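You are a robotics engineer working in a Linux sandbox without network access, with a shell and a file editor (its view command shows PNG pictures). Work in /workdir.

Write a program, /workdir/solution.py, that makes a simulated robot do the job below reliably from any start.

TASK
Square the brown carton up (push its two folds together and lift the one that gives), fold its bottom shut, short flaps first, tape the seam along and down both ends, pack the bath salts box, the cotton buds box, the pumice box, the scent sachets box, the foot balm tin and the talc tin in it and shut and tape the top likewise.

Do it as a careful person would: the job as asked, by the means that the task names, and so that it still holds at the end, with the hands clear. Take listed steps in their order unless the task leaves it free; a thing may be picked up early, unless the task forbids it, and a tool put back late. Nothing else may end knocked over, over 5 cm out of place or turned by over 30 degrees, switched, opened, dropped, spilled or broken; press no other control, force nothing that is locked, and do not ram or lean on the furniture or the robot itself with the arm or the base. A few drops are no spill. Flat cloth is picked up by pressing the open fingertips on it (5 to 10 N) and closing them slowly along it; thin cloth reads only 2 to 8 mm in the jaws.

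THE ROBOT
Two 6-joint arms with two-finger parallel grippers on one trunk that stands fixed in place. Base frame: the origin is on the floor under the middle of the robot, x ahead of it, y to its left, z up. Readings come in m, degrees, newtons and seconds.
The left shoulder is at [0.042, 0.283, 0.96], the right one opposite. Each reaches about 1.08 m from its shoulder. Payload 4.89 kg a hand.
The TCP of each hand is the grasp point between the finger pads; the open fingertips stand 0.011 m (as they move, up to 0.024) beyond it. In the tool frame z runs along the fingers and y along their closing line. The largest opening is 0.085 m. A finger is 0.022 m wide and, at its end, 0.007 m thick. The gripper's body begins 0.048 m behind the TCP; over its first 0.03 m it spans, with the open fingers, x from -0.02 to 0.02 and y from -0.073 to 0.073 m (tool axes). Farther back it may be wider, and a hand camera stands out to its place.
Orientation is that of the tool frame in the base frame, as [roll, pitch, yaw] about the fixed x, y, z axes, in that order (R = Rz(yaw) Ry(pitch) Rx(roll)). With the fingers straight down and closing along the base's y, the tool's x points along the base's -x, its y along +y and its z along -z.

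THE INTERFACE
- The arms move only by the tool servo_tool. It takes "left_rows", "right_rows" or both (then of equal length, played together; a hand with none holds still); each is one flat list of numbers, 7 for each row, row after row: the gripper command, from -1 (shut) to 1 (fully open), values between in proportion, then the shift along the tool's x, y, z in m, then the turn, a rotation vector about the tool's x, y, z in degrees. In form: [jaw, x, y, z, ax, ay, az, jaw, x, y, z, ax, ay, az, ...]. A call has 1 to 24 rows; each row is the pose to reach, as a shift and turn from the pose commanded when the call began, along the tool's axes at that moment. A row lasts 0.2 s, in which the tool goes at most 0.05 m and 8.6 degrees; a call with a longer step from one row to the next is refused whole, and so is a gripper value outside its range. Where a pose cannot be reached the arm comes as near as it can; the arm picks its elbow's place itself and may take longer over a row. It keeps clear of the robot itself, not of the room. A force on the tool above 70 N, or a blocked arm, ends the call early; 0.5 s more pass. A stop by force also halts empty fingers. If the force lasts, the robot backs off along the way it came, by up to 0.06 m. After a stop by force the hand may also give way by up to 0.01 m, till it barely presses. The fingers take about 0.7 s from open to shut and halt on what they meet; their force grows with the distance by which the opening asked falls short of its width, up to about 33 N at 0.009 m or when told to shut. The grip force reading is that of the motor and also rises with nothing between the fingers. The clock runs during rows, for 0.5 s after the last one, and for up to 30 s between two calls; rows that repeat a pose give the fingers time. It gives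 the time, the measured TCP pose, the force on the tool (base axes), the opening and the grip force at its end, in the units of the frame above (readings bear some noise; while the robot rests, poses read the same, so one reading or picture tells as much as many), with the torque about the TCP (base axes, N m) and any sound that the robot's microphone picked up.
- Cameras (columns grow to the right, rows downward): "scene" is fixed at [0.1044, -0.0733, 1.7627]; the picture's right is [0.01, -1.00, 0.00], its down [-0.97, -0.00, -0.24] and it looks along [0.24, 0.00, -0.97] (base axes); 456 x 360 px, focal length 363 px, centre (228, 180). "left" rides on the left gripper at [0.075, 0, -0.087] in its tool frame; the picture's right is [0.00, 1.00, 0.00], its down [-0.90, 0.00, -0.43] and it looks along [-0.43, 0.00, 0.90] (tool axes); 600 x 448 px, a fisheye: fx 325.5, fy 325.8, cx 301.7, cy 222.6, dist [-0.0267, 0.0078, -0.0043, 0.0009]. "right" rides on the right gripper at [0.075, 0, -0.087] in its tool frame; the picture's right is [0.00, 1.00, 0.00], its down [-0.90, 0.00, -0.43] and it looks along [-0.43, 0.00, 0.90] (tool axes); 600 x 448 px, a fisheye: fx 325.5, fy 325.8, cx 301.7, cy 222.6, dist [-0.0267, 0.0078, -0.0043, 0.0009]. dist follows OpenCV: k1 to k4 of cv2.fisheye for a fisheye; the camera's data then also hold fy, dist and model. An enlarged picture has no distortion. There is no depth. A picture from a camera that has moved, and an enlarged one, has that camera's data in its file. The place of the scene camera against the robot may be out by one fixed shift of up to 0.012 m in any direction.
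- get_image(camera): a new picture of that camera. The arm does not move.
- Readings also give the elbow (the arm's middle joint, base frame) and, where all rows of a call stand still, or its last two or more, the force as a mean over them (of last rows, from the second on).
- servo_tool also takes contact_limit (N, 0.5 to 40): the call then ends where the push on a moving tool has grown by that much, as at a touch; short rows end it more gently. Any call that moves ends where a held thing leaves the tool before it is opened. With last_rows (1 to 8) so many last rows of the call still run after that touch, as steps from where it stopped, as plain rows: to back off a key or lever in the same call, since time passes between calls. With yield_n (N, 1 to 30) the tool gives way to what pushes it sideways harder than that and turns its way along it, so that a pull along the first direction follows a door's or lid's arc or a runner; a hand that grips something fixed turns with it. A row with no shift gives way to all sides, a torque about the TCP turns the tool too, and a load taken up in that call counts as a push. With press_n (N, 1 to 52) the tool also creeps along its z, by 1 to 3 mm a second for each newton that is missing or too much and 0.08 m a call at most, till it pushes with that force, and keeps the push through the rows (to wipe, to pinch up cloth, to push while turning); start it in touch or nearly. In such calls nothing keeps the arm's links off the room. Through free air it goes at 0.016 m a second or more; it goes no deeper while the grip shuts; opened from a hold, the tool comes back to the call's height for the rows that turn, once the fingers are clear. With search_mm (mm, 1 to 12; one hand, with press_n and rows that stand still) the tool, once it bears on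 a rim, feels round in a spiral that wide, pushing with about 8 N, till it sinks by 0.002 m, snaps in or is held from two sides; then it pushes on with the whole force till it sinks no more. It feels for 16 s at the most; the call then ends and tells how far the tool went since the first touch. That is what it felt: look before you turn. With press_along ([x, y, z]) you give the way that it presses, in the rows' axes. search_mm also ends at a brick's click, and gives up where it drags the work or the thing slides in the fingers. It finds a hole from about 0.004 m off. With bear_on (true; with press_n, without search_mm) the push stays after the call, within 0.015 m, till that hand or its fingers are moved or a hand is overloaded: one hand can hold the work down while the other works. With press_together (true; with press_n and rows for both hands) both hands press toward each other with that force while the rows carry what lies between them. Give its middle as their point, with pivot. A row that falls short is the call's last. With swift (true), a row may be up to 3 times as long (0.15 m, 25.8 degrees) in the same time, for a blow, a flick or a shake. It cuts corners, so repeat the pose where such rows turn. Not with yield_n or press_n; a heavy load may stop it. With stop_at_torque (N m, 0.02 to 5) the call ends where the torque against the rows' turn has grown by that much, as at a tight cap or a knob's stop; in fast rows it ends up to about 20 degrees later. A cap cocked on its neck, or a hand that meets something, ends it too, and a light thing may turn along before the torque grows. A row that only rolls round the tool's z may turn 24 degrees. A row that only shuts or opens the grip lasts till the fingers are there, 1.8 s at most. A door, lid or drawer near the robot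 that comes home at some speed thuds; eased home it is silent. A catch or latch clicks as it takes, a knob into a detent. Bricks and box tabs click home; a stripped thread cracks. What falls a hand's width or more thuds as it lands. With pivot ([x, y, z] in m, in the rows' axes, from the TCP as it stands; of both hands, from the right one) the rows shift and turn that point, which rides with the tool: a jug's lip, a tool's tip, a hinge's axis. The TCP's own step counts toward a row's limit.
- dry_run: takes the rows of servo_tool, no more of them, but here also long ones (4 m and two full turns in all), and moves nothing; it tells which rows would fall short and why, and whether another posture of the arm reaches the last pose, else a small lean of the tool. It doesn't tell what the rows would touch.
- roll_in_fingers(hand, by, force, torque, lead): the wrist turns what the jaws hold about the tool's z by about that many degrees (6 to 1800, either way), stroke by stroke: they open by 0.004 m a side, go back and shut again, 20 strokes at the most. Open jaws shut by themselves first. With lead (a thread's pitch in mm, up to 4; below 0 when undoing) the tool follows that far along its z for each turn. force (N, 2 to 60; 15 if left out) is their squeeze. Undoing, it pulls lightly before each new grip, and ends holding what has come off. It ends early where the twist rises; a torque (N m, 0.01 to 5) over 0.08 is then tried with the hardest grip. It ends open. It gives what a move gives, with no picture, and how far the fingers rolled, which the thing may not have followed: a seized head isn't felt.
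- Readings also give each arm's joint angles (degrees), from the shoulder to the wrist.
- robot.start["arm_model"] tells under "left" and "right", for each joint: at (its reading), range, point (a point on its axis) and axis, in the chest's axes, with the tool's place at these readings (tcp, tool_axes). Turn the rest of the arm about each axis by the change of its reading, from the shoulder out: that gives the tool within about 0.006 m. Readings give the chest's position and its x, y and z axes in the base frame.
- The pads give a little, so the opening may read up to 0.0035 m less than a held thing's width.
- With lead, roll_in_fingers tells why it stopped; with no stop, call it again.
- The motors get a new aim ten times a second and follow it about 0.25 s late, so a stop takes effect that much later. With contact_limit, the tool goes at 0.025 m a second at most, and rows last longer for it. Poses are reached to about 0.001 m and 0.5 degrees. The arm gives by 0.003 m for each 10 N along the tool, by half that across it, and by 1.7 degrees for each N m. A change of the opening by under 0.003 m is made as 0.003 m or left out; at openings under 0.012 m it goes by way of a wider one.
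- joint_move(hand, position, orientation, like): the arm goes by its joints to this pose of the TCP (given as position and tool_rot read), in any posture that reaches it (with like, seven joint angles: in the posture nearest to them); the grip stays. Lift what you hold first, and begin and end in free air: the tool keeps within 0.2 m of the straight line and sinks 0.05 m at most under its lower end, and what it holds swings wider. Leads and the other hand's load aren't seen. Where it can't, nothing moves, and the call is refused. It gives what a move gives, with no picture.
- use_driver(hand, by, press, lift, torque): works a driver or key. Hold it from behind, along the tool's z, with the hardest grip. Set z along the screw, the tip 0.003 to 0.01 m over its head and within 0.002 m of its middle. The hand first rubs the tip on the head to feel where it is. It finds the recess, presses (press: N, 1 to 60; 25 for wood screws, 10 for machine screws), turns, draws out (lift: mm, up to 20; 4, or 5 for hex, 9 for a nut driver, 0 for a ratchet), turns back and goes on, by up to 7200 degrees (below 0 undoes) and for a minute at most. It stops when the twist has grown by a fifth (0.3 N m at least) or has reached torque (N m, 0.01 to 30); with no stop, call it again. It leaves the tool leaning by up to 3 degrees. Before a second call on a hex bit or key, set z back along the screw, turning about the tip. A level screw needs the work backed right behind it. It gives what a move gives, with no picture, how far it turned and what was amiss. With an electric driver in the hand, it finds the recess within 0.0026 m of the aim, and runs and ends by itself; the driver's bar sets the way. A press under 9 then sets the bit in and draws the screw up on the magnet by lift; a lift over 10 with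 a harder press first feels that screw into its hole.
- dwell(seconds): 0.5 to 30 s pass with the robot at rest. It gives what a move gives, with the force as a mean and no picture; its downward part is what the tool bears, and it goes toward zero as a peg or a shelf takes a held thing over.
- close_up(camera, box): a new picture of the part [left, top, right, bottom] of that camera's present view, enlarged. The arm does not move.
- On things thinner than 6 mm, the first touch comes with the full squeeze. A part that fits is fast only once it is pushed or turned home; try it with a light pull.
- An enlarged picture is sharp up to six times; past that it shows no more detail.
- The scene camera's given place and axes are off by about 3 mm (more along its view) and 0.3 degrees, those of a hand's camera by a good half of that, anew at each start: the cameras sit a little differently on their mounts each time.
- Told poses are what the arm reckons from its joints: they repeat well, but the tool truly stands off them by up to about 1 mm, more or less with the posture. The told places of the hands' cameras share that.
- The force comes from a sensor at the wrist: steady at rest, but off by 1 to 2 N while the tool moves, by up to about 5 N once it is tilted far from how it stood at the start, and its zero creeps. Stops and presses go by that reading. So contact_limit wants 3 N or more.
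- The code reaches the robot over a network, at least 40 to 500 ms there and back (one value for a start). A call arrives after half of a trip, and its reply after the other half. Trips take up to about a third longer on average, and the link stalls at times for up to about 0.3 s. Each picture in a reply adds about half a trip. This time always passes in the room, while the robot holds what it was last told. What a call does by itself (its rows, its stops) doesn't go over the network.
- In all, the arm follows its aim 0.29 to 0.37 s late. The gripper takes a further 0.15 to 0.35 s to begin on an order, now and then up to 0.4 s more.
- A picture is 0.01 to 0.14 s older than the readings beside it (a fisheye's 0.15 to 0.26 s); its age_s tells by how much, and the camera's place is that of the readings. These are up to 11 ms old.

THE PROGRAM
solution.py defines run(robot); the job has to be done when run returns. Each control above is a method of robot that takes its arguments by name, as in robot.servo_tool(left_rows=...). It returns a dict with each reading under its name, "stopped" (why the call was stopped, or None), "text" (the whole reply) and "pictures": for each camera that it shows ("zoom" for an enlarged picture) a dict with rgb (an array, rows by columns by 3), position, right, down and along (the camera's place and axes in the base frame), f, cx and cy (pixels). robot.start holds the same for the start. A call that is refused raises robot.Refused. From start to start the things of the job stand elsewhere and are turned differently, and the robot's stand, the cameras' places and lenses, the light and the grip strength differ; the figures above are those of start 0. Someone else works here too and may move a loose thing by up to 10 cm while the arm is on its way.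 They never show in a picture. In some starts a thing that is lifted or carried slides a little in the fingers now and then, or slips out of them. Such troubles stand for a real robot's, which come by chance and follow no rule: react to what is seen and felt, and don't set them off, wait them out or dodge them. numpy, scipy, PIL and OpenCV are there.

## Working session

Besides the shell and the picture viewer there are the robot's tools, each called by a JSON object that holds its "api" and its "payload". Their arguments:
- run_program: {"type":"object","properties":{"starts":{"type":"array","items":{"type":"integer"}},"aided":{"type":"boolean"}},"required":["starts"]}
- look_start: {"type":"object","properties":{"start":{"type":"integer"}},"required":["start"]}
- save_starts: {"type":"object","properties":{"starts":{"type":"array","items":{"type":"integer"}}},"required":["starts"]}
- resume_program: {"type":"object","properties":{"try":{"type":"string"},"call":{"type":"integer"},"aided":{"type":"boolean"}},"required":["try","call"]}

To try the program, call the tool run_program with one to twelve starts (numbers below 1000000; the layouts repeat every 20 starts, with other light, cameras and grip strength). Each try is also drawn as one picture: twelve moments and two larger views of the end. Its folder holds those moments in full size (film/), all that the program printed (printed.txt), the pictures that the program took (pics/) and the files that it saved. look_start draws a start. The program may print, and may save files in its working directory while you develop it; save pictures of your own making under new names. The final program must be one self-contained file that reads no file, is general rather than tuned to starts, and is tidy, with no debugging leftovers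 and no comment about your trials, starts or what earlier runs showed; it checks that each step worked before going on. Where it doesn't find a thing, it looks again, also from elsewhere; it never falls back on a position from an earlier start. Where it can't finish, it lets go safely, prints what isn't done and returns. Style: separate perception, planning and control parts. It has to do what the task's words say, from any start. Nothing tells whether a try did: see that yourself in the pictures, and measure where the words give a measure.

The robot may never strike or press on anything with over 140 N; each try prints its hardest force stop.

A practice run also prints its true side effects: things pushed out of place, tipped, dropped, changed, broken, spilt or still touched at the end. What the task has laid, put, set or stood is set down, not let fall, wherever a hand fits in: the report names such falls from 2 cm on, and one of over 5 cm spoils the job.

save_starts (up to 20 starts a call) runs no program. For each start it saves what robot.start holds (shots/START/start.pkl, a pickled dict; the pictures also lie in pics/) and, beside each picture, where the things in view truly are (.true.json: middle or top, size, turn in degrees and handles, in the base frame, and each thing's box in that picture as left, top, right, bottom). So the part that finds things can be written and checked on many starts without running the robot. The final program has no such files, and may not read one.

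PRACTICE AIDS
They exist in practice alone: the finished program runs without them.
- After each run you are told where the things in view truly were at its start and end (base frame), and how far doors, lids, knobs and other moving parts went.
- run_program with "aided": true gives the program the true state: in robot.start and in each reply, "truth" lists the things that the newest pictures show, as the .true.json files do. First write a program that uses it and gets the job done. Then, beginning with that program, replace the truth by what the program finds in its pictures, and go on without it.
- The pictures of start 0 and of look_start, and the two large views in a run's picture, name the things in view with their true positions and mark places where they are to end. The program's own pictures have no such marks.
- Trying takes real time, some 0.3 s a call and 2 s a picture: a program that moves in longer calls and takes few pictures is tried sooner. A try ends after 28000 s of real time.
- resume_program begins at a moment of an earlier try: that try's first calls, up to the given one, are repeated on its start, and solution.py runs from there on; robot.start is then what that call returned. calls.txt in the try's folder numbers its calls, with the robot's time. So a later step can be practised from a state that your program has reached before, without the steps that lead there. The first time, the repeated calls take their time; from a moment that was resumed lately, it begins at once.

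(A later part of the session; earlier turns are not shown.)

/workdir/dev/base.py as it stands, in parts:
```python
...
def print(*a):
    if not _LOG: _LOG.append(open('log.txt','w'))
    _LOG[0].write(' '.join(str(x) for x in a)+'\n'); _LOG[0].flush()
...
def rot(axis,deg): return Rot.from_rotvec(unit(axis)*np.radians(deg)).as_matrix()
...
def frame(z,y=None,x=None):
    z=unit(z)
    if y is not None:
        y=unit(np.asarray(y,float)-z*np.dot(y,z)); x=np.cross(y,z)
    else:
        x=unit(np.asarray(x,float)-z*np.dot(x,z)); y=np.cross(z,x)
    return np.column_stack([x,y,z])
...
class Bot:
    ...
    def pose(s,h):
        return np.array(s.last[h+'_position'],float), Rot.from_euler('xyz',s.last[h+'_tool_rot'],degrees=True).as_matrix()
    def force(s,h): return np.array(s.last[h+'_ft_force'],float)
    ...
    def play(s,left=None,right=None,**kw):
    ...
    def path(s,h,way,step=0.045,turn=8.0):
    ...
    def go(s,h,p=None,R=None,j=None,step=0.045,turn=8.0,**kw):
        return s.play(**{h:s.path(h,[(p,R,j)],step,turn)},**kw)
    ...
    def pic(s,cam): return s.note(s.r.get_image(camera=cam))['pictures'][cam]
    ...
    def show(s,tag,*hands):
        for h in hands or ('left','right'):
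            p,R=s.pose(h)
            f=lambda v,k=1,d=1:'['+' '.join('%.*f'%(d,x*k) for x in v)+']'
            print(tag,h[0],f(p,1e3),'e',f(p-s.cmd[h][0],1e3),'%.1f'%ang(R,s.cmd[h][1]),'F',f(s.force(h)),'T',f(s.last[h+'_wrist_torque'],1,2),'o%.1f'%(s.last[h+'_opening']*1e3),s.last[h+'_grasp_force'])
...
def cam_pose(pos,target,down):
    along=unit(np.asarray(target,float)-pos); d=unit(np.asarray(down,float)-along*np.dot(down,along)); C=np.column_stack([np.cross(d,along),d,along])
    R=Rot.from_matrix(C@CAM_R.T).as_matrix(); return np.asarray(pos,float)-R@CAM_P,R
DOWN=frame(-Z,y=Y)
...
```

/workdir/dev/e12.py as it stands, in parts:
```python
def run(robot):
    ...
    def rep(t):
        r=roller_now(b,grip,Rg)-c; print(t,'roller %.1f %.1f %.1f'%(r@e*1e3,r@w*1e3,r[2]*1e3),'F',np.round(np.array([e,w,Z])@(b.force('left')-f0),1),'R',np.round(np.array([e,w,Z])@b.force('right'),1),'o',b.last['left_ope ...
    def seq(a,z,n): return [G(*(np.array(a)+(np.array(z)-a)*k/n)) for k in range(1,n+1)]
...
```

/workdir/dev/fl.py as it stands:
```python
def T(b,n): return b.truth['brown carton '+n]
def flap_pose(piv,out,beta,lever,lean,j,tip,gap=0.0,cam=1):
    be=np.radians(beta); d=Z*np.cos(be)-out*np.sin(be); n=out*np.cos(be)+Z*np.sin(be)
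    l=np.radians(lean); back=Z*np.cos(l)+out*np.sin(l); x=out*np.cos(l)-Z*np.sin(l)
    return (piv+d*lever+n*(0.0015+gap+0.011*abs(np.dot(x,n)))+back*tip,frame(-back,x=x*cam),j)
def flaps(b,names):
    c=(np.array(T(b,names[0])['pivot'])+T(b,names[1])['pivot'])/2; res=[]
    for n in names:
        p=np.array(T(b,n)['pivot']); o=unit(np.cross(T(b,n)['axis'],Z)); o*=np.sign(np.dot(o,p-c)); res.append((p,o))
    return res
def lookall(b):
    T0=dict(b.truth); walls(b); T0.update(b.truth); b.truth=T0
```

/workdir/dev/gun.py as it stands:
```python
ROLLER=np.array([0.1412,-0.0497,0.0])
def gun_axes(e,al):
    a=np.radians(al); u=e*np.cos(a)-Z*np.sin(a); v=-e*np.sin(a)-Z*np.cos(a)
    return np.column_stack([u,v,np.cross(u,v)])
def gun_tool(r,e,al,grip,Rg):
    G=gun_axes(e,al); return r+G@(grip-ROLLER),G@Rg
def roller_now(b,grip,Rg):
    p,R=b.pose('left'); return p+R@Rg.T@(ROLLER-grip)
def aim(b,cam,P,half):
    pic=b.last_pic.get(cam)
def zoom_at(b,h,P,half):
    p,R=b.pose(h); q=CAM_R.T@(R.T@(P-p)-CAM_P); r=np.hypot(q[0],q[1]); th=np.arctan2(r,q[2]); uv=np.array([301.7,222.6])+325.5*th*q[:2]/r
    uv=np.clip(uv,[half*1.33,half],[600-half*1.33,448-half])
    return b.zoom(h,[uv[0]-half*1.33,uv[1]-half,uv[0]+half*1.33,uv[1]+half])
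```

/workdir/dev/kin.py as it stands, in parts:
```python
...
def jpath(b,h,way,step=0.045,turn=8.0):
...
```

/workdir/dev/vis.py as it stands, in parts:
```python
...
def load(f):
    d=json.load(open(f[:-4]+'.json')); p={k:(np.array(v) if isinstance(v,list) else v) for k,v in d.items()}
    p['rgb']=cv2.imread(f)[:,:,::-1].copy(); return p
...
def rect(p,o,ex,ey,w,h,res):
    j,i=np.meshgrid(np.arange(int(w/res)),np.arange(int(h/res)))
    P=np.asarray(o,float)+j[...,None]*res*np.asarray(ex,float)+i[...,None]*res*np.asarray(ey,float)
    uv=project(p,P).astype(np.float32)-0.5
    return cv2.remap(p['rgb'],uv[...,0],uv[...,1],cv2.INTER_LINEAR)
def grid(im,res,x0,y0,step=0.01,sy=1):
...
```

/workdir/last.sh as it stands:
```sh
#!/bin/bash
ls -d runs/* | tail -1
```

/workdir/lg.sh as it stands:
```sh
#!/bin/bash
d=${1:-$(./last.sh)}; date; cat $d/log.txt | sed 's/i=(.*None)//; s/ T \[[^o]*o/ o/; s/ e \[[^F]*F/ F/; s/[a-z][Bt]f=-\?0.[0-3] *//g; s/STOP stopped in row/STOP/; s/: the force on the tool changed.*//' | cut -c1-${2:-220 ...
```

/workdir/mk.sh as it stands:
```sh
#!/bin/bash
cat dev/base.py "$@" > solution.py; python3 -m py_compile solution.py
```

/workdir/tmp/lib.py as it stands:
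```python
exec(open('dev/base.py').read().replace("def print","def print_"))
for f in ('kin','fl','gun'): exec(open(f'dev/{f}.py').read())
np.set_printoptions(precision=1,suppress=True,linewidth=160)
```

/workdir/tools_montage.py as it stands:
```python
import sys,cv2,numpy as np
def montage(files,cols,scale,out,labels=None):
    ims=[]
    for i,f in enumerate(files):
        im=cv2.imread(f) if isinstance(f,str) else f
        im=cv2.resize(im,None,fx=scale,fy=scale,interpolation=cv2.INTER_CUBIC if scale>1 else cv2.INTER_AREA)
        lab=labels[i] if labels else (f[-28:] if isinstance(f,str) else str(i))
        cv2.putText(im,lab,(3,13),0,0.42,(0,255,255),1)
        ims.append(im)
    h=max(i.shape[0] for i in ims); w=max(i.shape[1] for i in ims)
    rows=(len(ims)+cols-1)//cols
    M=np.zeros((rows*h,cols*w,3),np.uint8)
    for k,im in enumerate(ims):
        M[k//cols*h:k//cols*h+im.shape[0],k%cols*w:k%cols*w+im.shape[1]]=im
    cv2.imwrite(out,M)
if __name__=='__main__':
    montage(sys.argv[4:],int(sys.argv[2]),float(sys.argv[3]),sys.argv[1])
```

{"api": "resume_program", "payload": {"try": "022_start5", "call": 147}}

```text
start 5: the program ran to its end; ended at 236 s after 20 calls; force stops 0; side effects: tape gun is still touched; picture: runs/025_start5/film.png
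truly, at the start (base frame, m): brown carton middle [0.444, 0.254, 0.75], turned -90.0 degrees; bath salts box middle [0.525, -0.189, 0.766], turned -170.0 degrees; brown carton inside top [0.4, 0.255, 0.826], turned -90.0 degrees; cotton buds box middle [0.557, -0.069, 0.764], turned -90.0 degrees; pumice box middle [0.43, -0.219, 0.762], turned 6.0 degrees; scent sachets box middle [0.437, -0.064, 0.763], turned 82.0 degrees; foot balm tin middle [0.399, -0.153, 0.763], turned 80.0 degrees; talc tin middle [0.367, -0.079, 0.767], turned -113.0 degrees; red tape gun middle [0.458, 0.516, 0.777], turned -2.0 degrees; brown carton left top flap middle [0.53, 0.289, 0.756], turned to 0.0 degrees (shut 90.0, open 0.0); brown carton front top flap middle [0.533, 0.254, 0.75], turned to 0.0 degrees (shut 90.0, open 0.0); brown carton right top flap middle [0.528, 0.069, 0.752], turned to -0.0 degrees (shut 90.0, open 0.0); carton leaflet middle [0.771, 0.047, 0.873], turned -97.0 degrees; brown carton left wall middle [0.445, 0.29, 0.756], turned to 2.0 degrees (shut 90.0, open 0.0); brown carton right wall middle [0.443, 0.069, 0.752], turned to 2.0 degrees (shut 90.0, open 0.0); brown carton back top flap middle [0.532, 0.104, 0.759], turned to 0.0 degrees (shut 90.0, open 0.0)
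truly, at the end (base frame, m): brown carton middle [0.301, 0.239, 0.874], turned -73.0 degrees; bath salts box middle [0.525, -0.189, 0.766], turned -170.0 degrees; cotton buds box middle [0.557, -0.07, 0.764], turned -90.0 degrees; pumice box middle [0.43, -0.219, 0.762], turned 6.0 degrees; scent sachets box middle [0.437, -0.064, 0.763], turned 82.0 degrees; foot balm tin middle [0.399, -0.153, 0.763], turned 80.0 degrees; talc tin middle [0.367, -0.079, 0.767], turned -113.0 degrees; red tape gun middle [0.424, 0.002, 1.068], turned 91.0 degrees; brown carton right wall middle [0.408, 0.155, 0.874], turned to 89.3 degrees (shut 90.0, open 0.0); brown carton right bottom flap middle [0.397, 0.191, 0.921], turned to 89.7 degrees (shut 90.0, open 0.0); brown carton front bottom flap middle [0.337, 0.251, 0.925], turned to 90.0 degrees (shut 90.0, open 0.0); brown carton right top flap middle [0.408, 0.155, 0.79], turned to -0.0 degrees (shut 90.0, open 0.0); brown carton back bottom flap middle [0.412, 0.272, 0.926], turned to 89.3 degrees (shut 90.0, open 0.0); brown carton front top flap middle [0.301, 0.24, 0.786], turned to 0.7 degrees (shut 90.0, open 0.0); brown carton left bottom flap middle [0.352, 0.332, 0.921], turned to 89.7 degrees (shut 90.0, open 0.0); brown carton back wall middle [0.448, 0.284, 0.874], turned to 90.7 degrees (shut 90.0, open 0.0)
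truly, parts that move: brown carton left top flap turns from 90 (shut) to 0 (open) degrees: 0 at the start, 0 to 0 on the way, 0 at the end; brown carton front top flap turns from 90 (shut) to 0 (open) degrees: 0 at the start, -1.5 to 1.1 on the way, 0.7 at the end; brown carton right top flap turns from 90 (shut) to 0 (open) degrees: -0 at the start, -0 to -0 on the way, -0 at the end; brown carton left wall turns from 90 (shut) to 0 (open) degrees: 2 at the start, 2 to 88.5 on the way, 88.5 at the end; brown carton right wall turns from 90 (shut) to 0 (open) degrees: 2 at the start, 2 to 89.3 on the way, 89.3 at the end; brown carton back top flap turns from 90 (shut) to 0 (open) degrees: 0 at the start, 0 to 0 on the way, 0 at the end; brown carton front bottom flap turns from 90 (shut) to 0 (open) degrees: 89.8 at the start, 89.8 to 90 on the way, 90 at the end; brown carton left bottom flap turns from 90 (shut) to 0 (open) degrees: 89.7 at the start, 89.7 to 89.7 on the way, 89.7 at the end
```

```bash
cd /workdir; ./lg.sh; d=$(./last.sh); python3 tools_montage.py tmp/m.png 1 1.0 $(ls $d/pics/*zoom.png | tail -1)
```

```text
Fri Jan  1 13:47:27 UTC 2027
  MSG 2.03 times; it has an f, cx and cy of its own
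STOP 1 (right hand)
held roller -69.4 -0.3 16.7 F [ 0.1 -0.2 -0.1] R [-1.5  0.6  3. ] o 0.0221
held roller -70.1 -0.2 16.2 F [ 0.2 -0.  -0.5] R [-1.4  1.4 22.7] o 0.0221
  MSG heard: snap, rip, rip
top roller 3.8 -1.0 15.8 F [-0.2 -0.9  7.9] R [-1.7  1.  22.6] o 0.0221
  MSG heard: rip, rip
top roller 88.8 -0.2 15.9 F [-0.8 -0.3 12.4] R [-1.6  0.8 22.5] o 0.0221
  MSG heard: rip
edge roller 108.6 0.5 15.5 F [-0.7  0.1  8.1] R [-1.8  0.7 22.5] o 0.0221
corner roller 121.9 -0.1 6.0 F [11.   0.1 12.9] R [-2.4  1.  22.1] o 0.0221
wall roller 120.4 -3.5 -18.9 F [24.4 -0.3 22.5] R [-11.    1.6  21.4] o 0.0253
wall roller 116.0 -2.7 -44.2 F [22.4  0.7 20.9] R [-12.4   0.3  19.8] o 0.0297
(0.127, -0.06, 150) roller 126.3 1.9 -55.0 F [-0.5 -2.6 -2.7] R [-7.  -0.4 20.2] o 0.0228
(0.135, -0.06, 150) roller 136.5 0.0 -63.1 F [ 0.1 -0.4 -0.1] R [-7.1 -1.1 20.9] o 0.0221
(0.143, -0.06, 150) roller 144.7 -0.1 -62.5 F [-0.  -0.3 -0.1] R [-7.4 -1.4 20.3] o 0.0221
(0.151, -0.06, 150) roller 152.8 0.5 -62.6 F [ 0.2  0.1 -0.4] R [-6.8 -1.5 20.2] o 0.0221
(0.16, -0.06, 150) roller 161.4 0.3 -62.4 F [ 0.3 -0.1 -0.5] R [-6.8 -1.3 20.4] o 0.0221
  MSG heard: snap
(0.17, -0.06, 150) roller 171.5 0.2 -62.3 F [ 0.1 -0.2 -0.3] R [-6.5 -1.2 20.3] o 0.0221
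  MSG right hand out of reach, approached as far as the arm can: row 1 (row 1: the arm would meet the other arm; short by 0.011 m and 0.0 degrees)
STOP 2 (right hand): the held thing left the tool; the comma
away roller 200.4 0.3 -2.3 F [ 0.8 -0.4 -0.4] R [-1.1  0.1  0.9] o 0.0221
    
```

View /workdir/tmp/m.png

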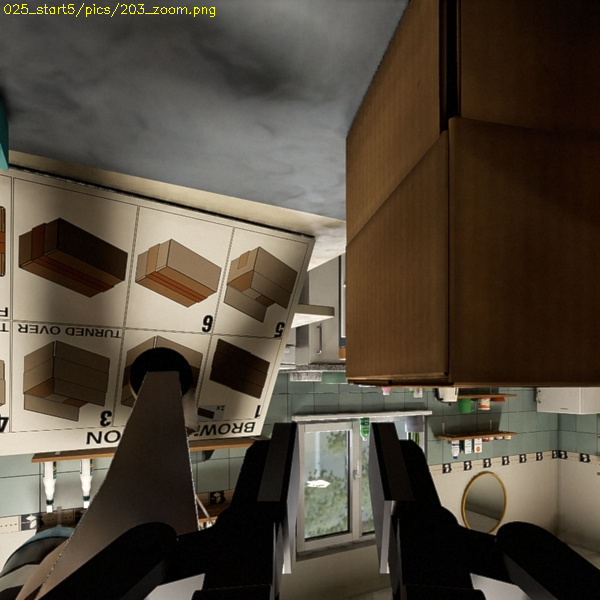

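```bash
cd /workdir
cat > dev/tp.py <<'EOF'
GRIP=np.array([-0.055,-0.0165,0.0])
def gun_row(c,e,s,z,al,nu=90,F=0):
    a=np.radians(al-9.6); lv=np.array([np.cos(a),-np.sin(a)]); pv=np.array([np.sin(a),np.cos(a)]); n=np.array([-np.cos(np.radians(nu)),np.sin(np.radians(nu))])*F
    d=lv*(lv@n)*0.0002+pv*(pv@n)*0.0014
    return gun_tool(c+(s-d[0])*e+(z-d[1])*Z,e,al,GRIP,DOWN)+(-1,)
def lerp(a,z,n): return [np.array(a,float)+(np.array(z,float)-a)*k/n for k in range(1,n+1)]
EOF
cat > dev/e13.py <<'EOF'
def run(robot):
    b=Bot(robot)
    c=np.array([0.3945,0.244,0.925]); e=rot(Z,-84)@X; w=np.cross(Z,e)
    b.go('right',b.cmd['right'][0]-0.03*Z,contact_limit=14); b.go('right',b.cmd['right'][0]-0.004*Z,step=0.002); b.show('press','right')
    f0=b.force('left')
    def rep(t):
        r=roller_now(b,GRIP,DOWN)-c; print(t,'roller %.1f %.1f %.1f'%(r@e*1e3,r@w*1e3,r[2]*1e3),'F',np.round(np.array([e,w,Z])@(b.force('left')-f0),1),'R',np.round(np.array([e,w,Z])@b.force('right'),1),'o',b.last['left_opening'])
    G=lambda *a:gun_row(c,e,*a)
    def run_(keys,t): b.play(left=[G(*k) for k in keys]); rep(t)
    b.go('left',*G(-0.14,-0.06,60)); f0=b.force('left')
    b.go('left',*G(-0.11,-0.06,60),contact_limit=3); rep('touch'); s0=(roller_now(b,GRIP,DOWN)-c)@e; F=4.5
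    run_(lerp((s0,-0.06,60,0,0),(s0,-0.06,60,0,F),2)+lerp((s0,-0.06,60,0,F),(s0,-0.03,60,0,F),4),'wall')
    run_(lerp((s0,-0.03,60,0,F),(s0,0.0,60,0,F),4),'wall')
    R=0.0145; zt=0.0157
    run_([(s0+R-R*np.cos(np.radians(a)),zt-R+R*np.sin(np.radians(a)),60+a/9,a,F) for a in range(15,91,15)],'corner')
    run_(lerp((s0+R,zt,70,90,F),(-0.07,zt,70,90,6),5),'top')
    o=e*0.342-w*0.94; back=Z*0.4226+o*0.9063; RH=frame(-back,x=o); H=lambda z:(c+0.05*e-0.055*w+(z+0.013)*Z+back*0.0235,RH,-0.5)
    b.go('right',b.cmd['right'][0]+0.06*Z+0.03*e,step=0.03)
    b.play(right=jpath(b,'right',[cam_pose(c-0.12*w+0.1*e+0.1*Z,c-0.1*e,Z),H(0.06),H(0.02)])); b.go('right',*H(-0.01),contact_limit=10); b.go('right',b.pose('right')[0]-0.008*Z,step=0.003); rep('held')
    s1=s0+0.25
    run_(lerp((-0.07,zt,70,90,6),(0.02,zt,70,90,6),9),'top')
    run_(lerp((0.02,zt,70,90,6),(s1-R,zt,70,90,F),9),'top')
    arc=[(s1-R+R*np.sin(np.radians(a)),zt-R+R*np.cos(np.radians(a)),70+a*80/90,90+a,F) for a in np.arange(7.5,91,7.5)]
    run_(arc[:6],'corner'); run_(arc[6:],'corner')
    run_(lerp((s1,zt-R,150,180,F),(s1,-0.03,150,180,F),5),'wall')
    run_(lerp((s1,-0.03,150,180,F),(s1,-0.06,150,180,F),5),'wall')
    run_(lerp((s1,-0.06,150,180,F),(s1+0.004,-0.06,150,180,0),3),'off')
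    b.go('right',b.cmd['right'][0]+0.03*Z-0.04*w,step=0.015)
    b.play(right=jpath(b,'right',[cam_pose(c-0.21*w+0.19*e-0.01*Z,c+0.12*e+0.02*Z,Z)])); rep('look'); P=c+0.135*e-0.035*Z; zoom_at(b,'right',P,85)
    for d in (0.016,0.03,0.044,0.06):
        run_(lerp((s1+d-0.012,-0.06,150,180,0),(s1+d,-0.06,150,180,0),2),'out'); zoom_at(b,'right',P,85)
    b.play(left=jpath(b,'left',[G(0.18,0.1,120)[:2],G(-0.25,0.15,60)[:2]])); b.play(right=jpath(b,'right',[cam_pose(c-0.2*w+0.25*e+0.12*Z,c+0.05*e,Z)])); b.pic('right'); lookall(b)
EOF
./mk.sh dev/kin.py dev/fl.py dev/gun.py dev/tp.py dev/e13.py
```

```text
(no output)
```

{"api": "resume_program", "payload": {"try": "021_start5", "call": 128}}

```text
start 5: the program ran to its end; ended at 231 s after 34 calls; force stops 0; side effects: tape gun is still touched; picture: runs/026_start5/film.png
truly, at the start (base frame, m): brown carton middle [0.444, 0.254, 0.75], turned -90.0 degrees; bath salts box middle [0.525, -0.189, 0.766], turned -170.0 degrees; brown carton inside top [0.4, 0.255, 0.826], turned -90.0 degrees; cotton buds box middle [0.557, -0.069, 0.764], turned -90.0 degrees; pumice box middle [0.43, -0.219, 0.762], turned 6.0 degrees; scent sachets box middle [0.437, -0.064, 0.763], turned 82.0 degrees; foot balm tin middle [0.399, -0.153, 0.763], turned 80.0 degrees; talc tin middle [0.367, -0.079, 0.767], turned -113.0 degrees; red tape gun middle [0.458, 0.516, 0.777], turned -2.0 degrees; brown carton left top flap middle [0.53, 0.289, 0.756], turned to 0.0 degrees (shut 90.0, open 0.0); brown carton front top flap middle [0.533, 0.254, 0.75], turned to 0.0 degrees (shut 90.0, open 0.0); brown carton right top flap middle [0.528, 0.069, 0.752], turned to -0.0 degrees (shut 90.0, open 0.0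); carton leaflet middle [0.771, 0.047, 0.873], turned -97.0 degrees; brown carton left wall middle [0.445, 0.29, 0.756], turned to 2.0 degrees (shut 90.0, open 0.0); brown carton right wall middle [0.443, 0.069, 0.752], turned to 2.0 degrees (shut 90.0, open 0.0); brown carton back top flap middle [0.532, 0.104, 0.759], turned to 0.0 degrees (shut 90.0, open 0.0)
truly, at the end (base frame, m): brown carton middle [0.317, 0.241, 0.874], turned -82.0 degrees; bath salts box middle [0.525, -0.189, 0.766], turned -170.0 degrees; brown carton inside top [0.393, 0.251, 0.919], turned -82.0 degrees; cotton buds box middle [0.557, -0.07, 0.764], turned -90.0 degrees; pumice box middle [0.43, -0.22, 0.762], turned 6.0 degrees; scent sachets box middle [0.437, -0.064, 0.763], turned 82.0 degrees; foot balm tin middle [0.399, -0.153, 0.763], turned 80.0 degrees; talc tin middle [0.367, -0.079, 0.767], turned -113.0 degrees; red tape gun middle [0.356, 0.644, 1.173], turned 98.0 degrees; brown carton right bottom flap middle [0.405, 0.176, 0.921], turned to 89.9 degrees (shut 90.0, open 0.0); brown carton right wall middle [0.409, 0.138, 0.874], turned to 88.1 degrees (shut 90.0, open 0.0); brown carton front bottom flap middle [0.355, 0.246, 0.925], turned to 90.1 degrees (shut 90.0, open 0.0); brown carton back bottom flap middle [0.432, 0.252, 0.925], turned to 90.2 degrees (shut 90.0, open 0.0); brown carton right top flap middle [0.408, 0.138, 0.79], turned to -0.0 degrees (shut 90.0, open 0.0); brown carton left bottom flap middle [0.383, 0.322, 0.921], turned to 89.9 degrees (shut 90.0, open 0.0); brown carton back wall middle [0.47, 0.257, 0.874], turned to 91.9 degrees (shut 90.0, open 0.0)
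truly, parts that move: brown carton left top flap turns from 90 (shut) to 0 (open) degrees: 0 at the start, 0 to 0 on the way, 0 at the end; brown carton front top flap turns from 90 (shut) to 0 (open) degrees: 0 at the start, 0 to 1.7 on the way, 0.5 at the end; brown carton right top flap turns from 90 (shut) to 0 (open) degrees: -0 at the start, -0 to -0 on the way, -0 at the end; brown carton left wall turns from 90 (shut) to 0 (open) degrees: 2 at the start, 2 to 2 on the way, 2 at the end; brown carton right wall turns from 90 (shut) to 0 (open) degrees: 2 at the start, 2 to 88.2 on the way, 88.1 at the end; brown carton back top flap turns from 90 (shut) to 0 (open) degrees: 0 at the start, 0 to 0 on the way, 0 at the end; brown carton back bottom flap turns from 90 (shut) to 0 (open) degrees: 66 at the start, 66 to 90.3 on the way, 90.2 at the end; brown carton front bottom flap turns from 90 (shut) to 0 (open) degrees: 70.2 at the start, 70.2 to 90.3 on the way, 90.1 at the end
```

```bash
cd /workdir; ./lg.sh | grep -v 'times; it has'; d=$(./last.sh); python3 tools_montage.py tmp/m.png 4 0.55 $(ls $d/pics/*zoom.png | tail -5) $(ls $d/pics/*right.png | tail -1) $(ls $d/pics/*scene.png | tail -1)
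```

```text
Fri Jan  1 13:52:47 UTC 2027
press r [397.7 268.8 945.9] F [-1.0 -0.2 25.5] o43.9 7.5
STOP 1 (left hand)
touch roller -125.4 -2.4 -60.0 F [0.6 0.2 0.1] R [0.  0.2 6.9] o 0.0221
wall roller -123.9 -0.3 -28.1 F [-2.4 -0.  -0.4] R [0.2 0.1 7.1] o 0.0221
wall roller -123.0 -0.6 3.3 F [-1.9 -0.   0.1] R [0.4 0.3 7.2] o 0.0221
corner roller -114.0 -0.8 14.3 F [-1.7  0.3  1.3] R [0.  1.1 6.7] o 0.0221
  MSG heard: rip
top roller -71.8 -0.1 15.3 F [-0.2 -0.1  3.1] R [-0.1 -0.1  5. ] o 0.0221
  MSG heard: rip
held roller -71.9 0.0 15.2 F [ 0.1 -0.   2.8] R [-1.5  0.3  1.7] o 0.0221
  MSG heard: snap, rip
top roller 17.5 -0.1 14.9 F [-0.5  0.3  4.3] R [-1.3  0.6  1.5] o 0.0216
  MSG heard: rip
top roller 105.9 0.2 14.8 F [0.  0.  0.6] R [-1.4  0.4  1.3] o 0.0221
corner roller 116.8 -0.0 13.9 F [0.  0.  0.1] R [-1.4 -0.1  1.6] o 0.0221
  MSG heard: snap, rip
corner roller 122.0 0.7 6.5 F [1.1 0.3 1.4] R [-1.7  0.3  2.1] o 0.0221
wall roller 122.0 0.7 -25.8 F [ 0.8 -0.2  0.6] R [-1.6  0.5  1.6] o 0.0221
wall roller 121.5 1.1 -54.3 F [ 0.6 -0.3  0.7] R [-1.5  0.5  1.6] o 0.0221
off roller 128.3 0.3 -57.4 F [-0.1  0.3  0.1] R [-1.3  0.2  1.9] o 0.0221
look roller 128.3 0.4 -57.3 F [0.  0.3 0.3] R [-1.8  0.7  0.9] o 0.0221
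out roller 140.2 0.4 -57.6 F [0.  0.3 0.1] R [-1.6  0.7  1.1] o 0.0221
out roller 154.4 0.5 -57.1 F [0.1 0.3 0.1] R [-1.7  0.7  1. ] o 0.0221
out roller 168.3 0.6 -57.0 F [ 0.1 -0.2 -0.1] R [-1.5  1.1  0.9] o 0.0221
out roller 184.5 0.2 -56.7 F [0.1 0.4 0.2] R [-1.9  0.5  1.1] o 0.0221
  MSG the left forearm leant on something, up to 54 N
  MSG heard: snap
  MSG hardest press of base, trunk or arm so far: 54 N
  MSG the left forearm leant on something, up to 55 N
  MSG hardest press of base, trunk or arm so far: 55 N
    
```

View /workdir/tmp/m.png

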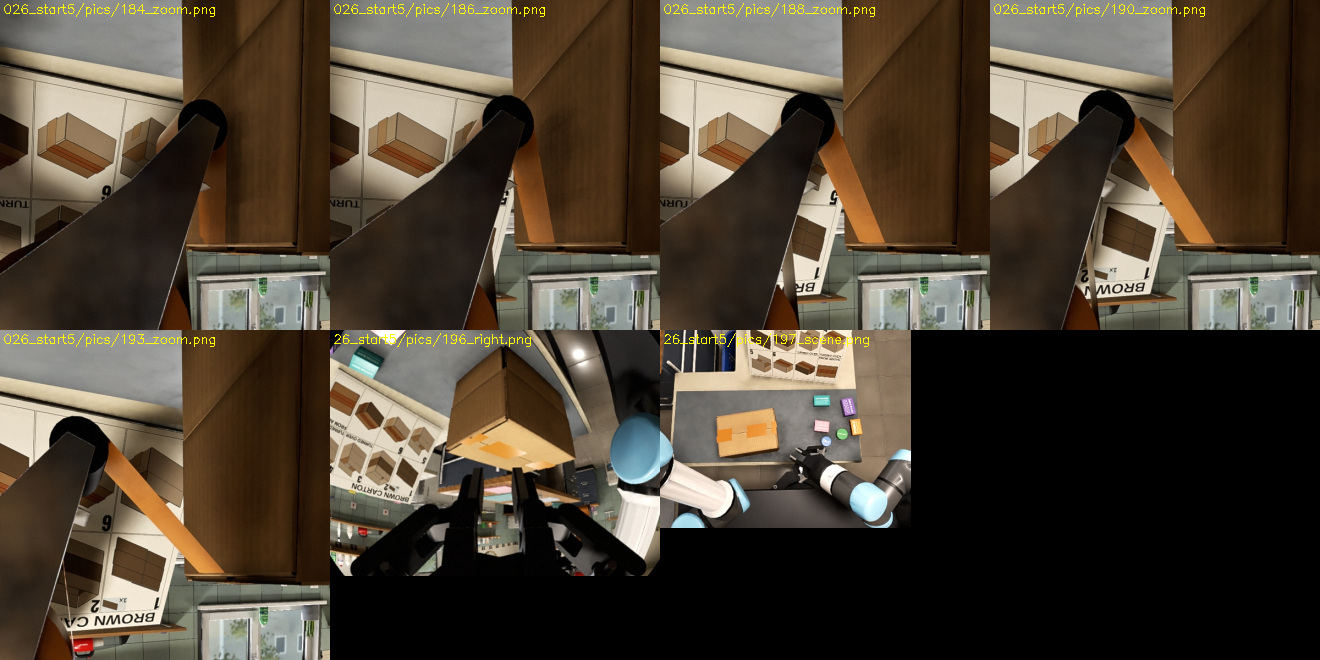

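```bash
cd /workdir; cat > tmp/a.py <<'EOF'
exec(open('tmp/lib.py').read())
import sys; sys.path.insert(0,'dev'); import vis
e=rot(Z,-82)@X; w=np.cross(Z,e); c=np.array([0.3935,0.249,0.928]); ims=[]
for f in ('197_scene','196_right'):
    p=vis.load(f'runs/026_start5/pics/{f}.png')
    ims.append(vis.grid(vis.rect(p,c-0.14*e+0.06*w,e,-w,0.28,0.12,0.0003),0.0003,-0.14,0.06,0.01,-1))
cv2.imwrite('tmp/m.png',np.vstack(ims)[:,:,::-1])
EOF
python3 tmp/a.py
```

```text
(no output)
```

View /workdir/tmp/m.png

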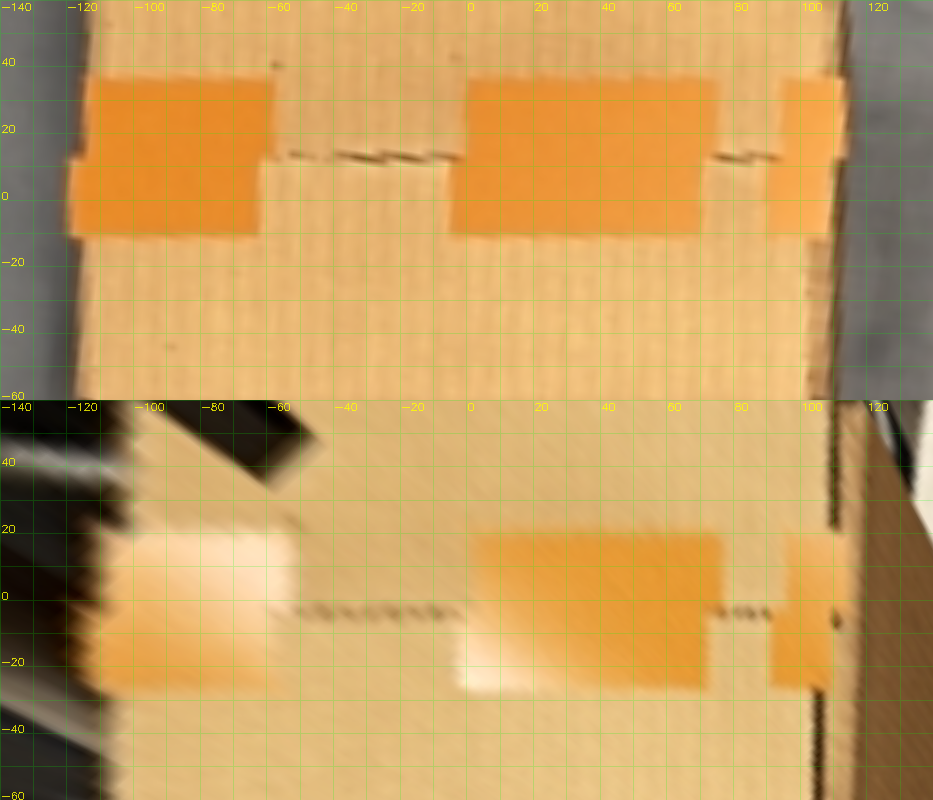

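```bash
cd /workdir && ls && ls dev runs
```

```text
__pycache__
dev
last.sh
lg.sh
mk.sh
pics
runs
shots
solution.py
start0
tmp
tools_montage.py
dev:
base.py
e1.py
e10.py
e11.py
e12.py
e13.py
e2.py
e3.py
e4.py
e5.py
e6.py
e7.py
e8.py
e9.py
fl.py
gun.py
kin.py
sq.py
tp.py
vis.py

runs:
002_start1
003_start9
004_start1
005_start5
006_start5
007_start5
008_start5
009_start5
010_start5
011_start5
012_start5
013_start5
014_start5
015_start5
016_start5
017_start5
018_start5
019_start5
020_start5
021_start5
022_start5
023_start5
024_start5
025_start5
026_start5
```

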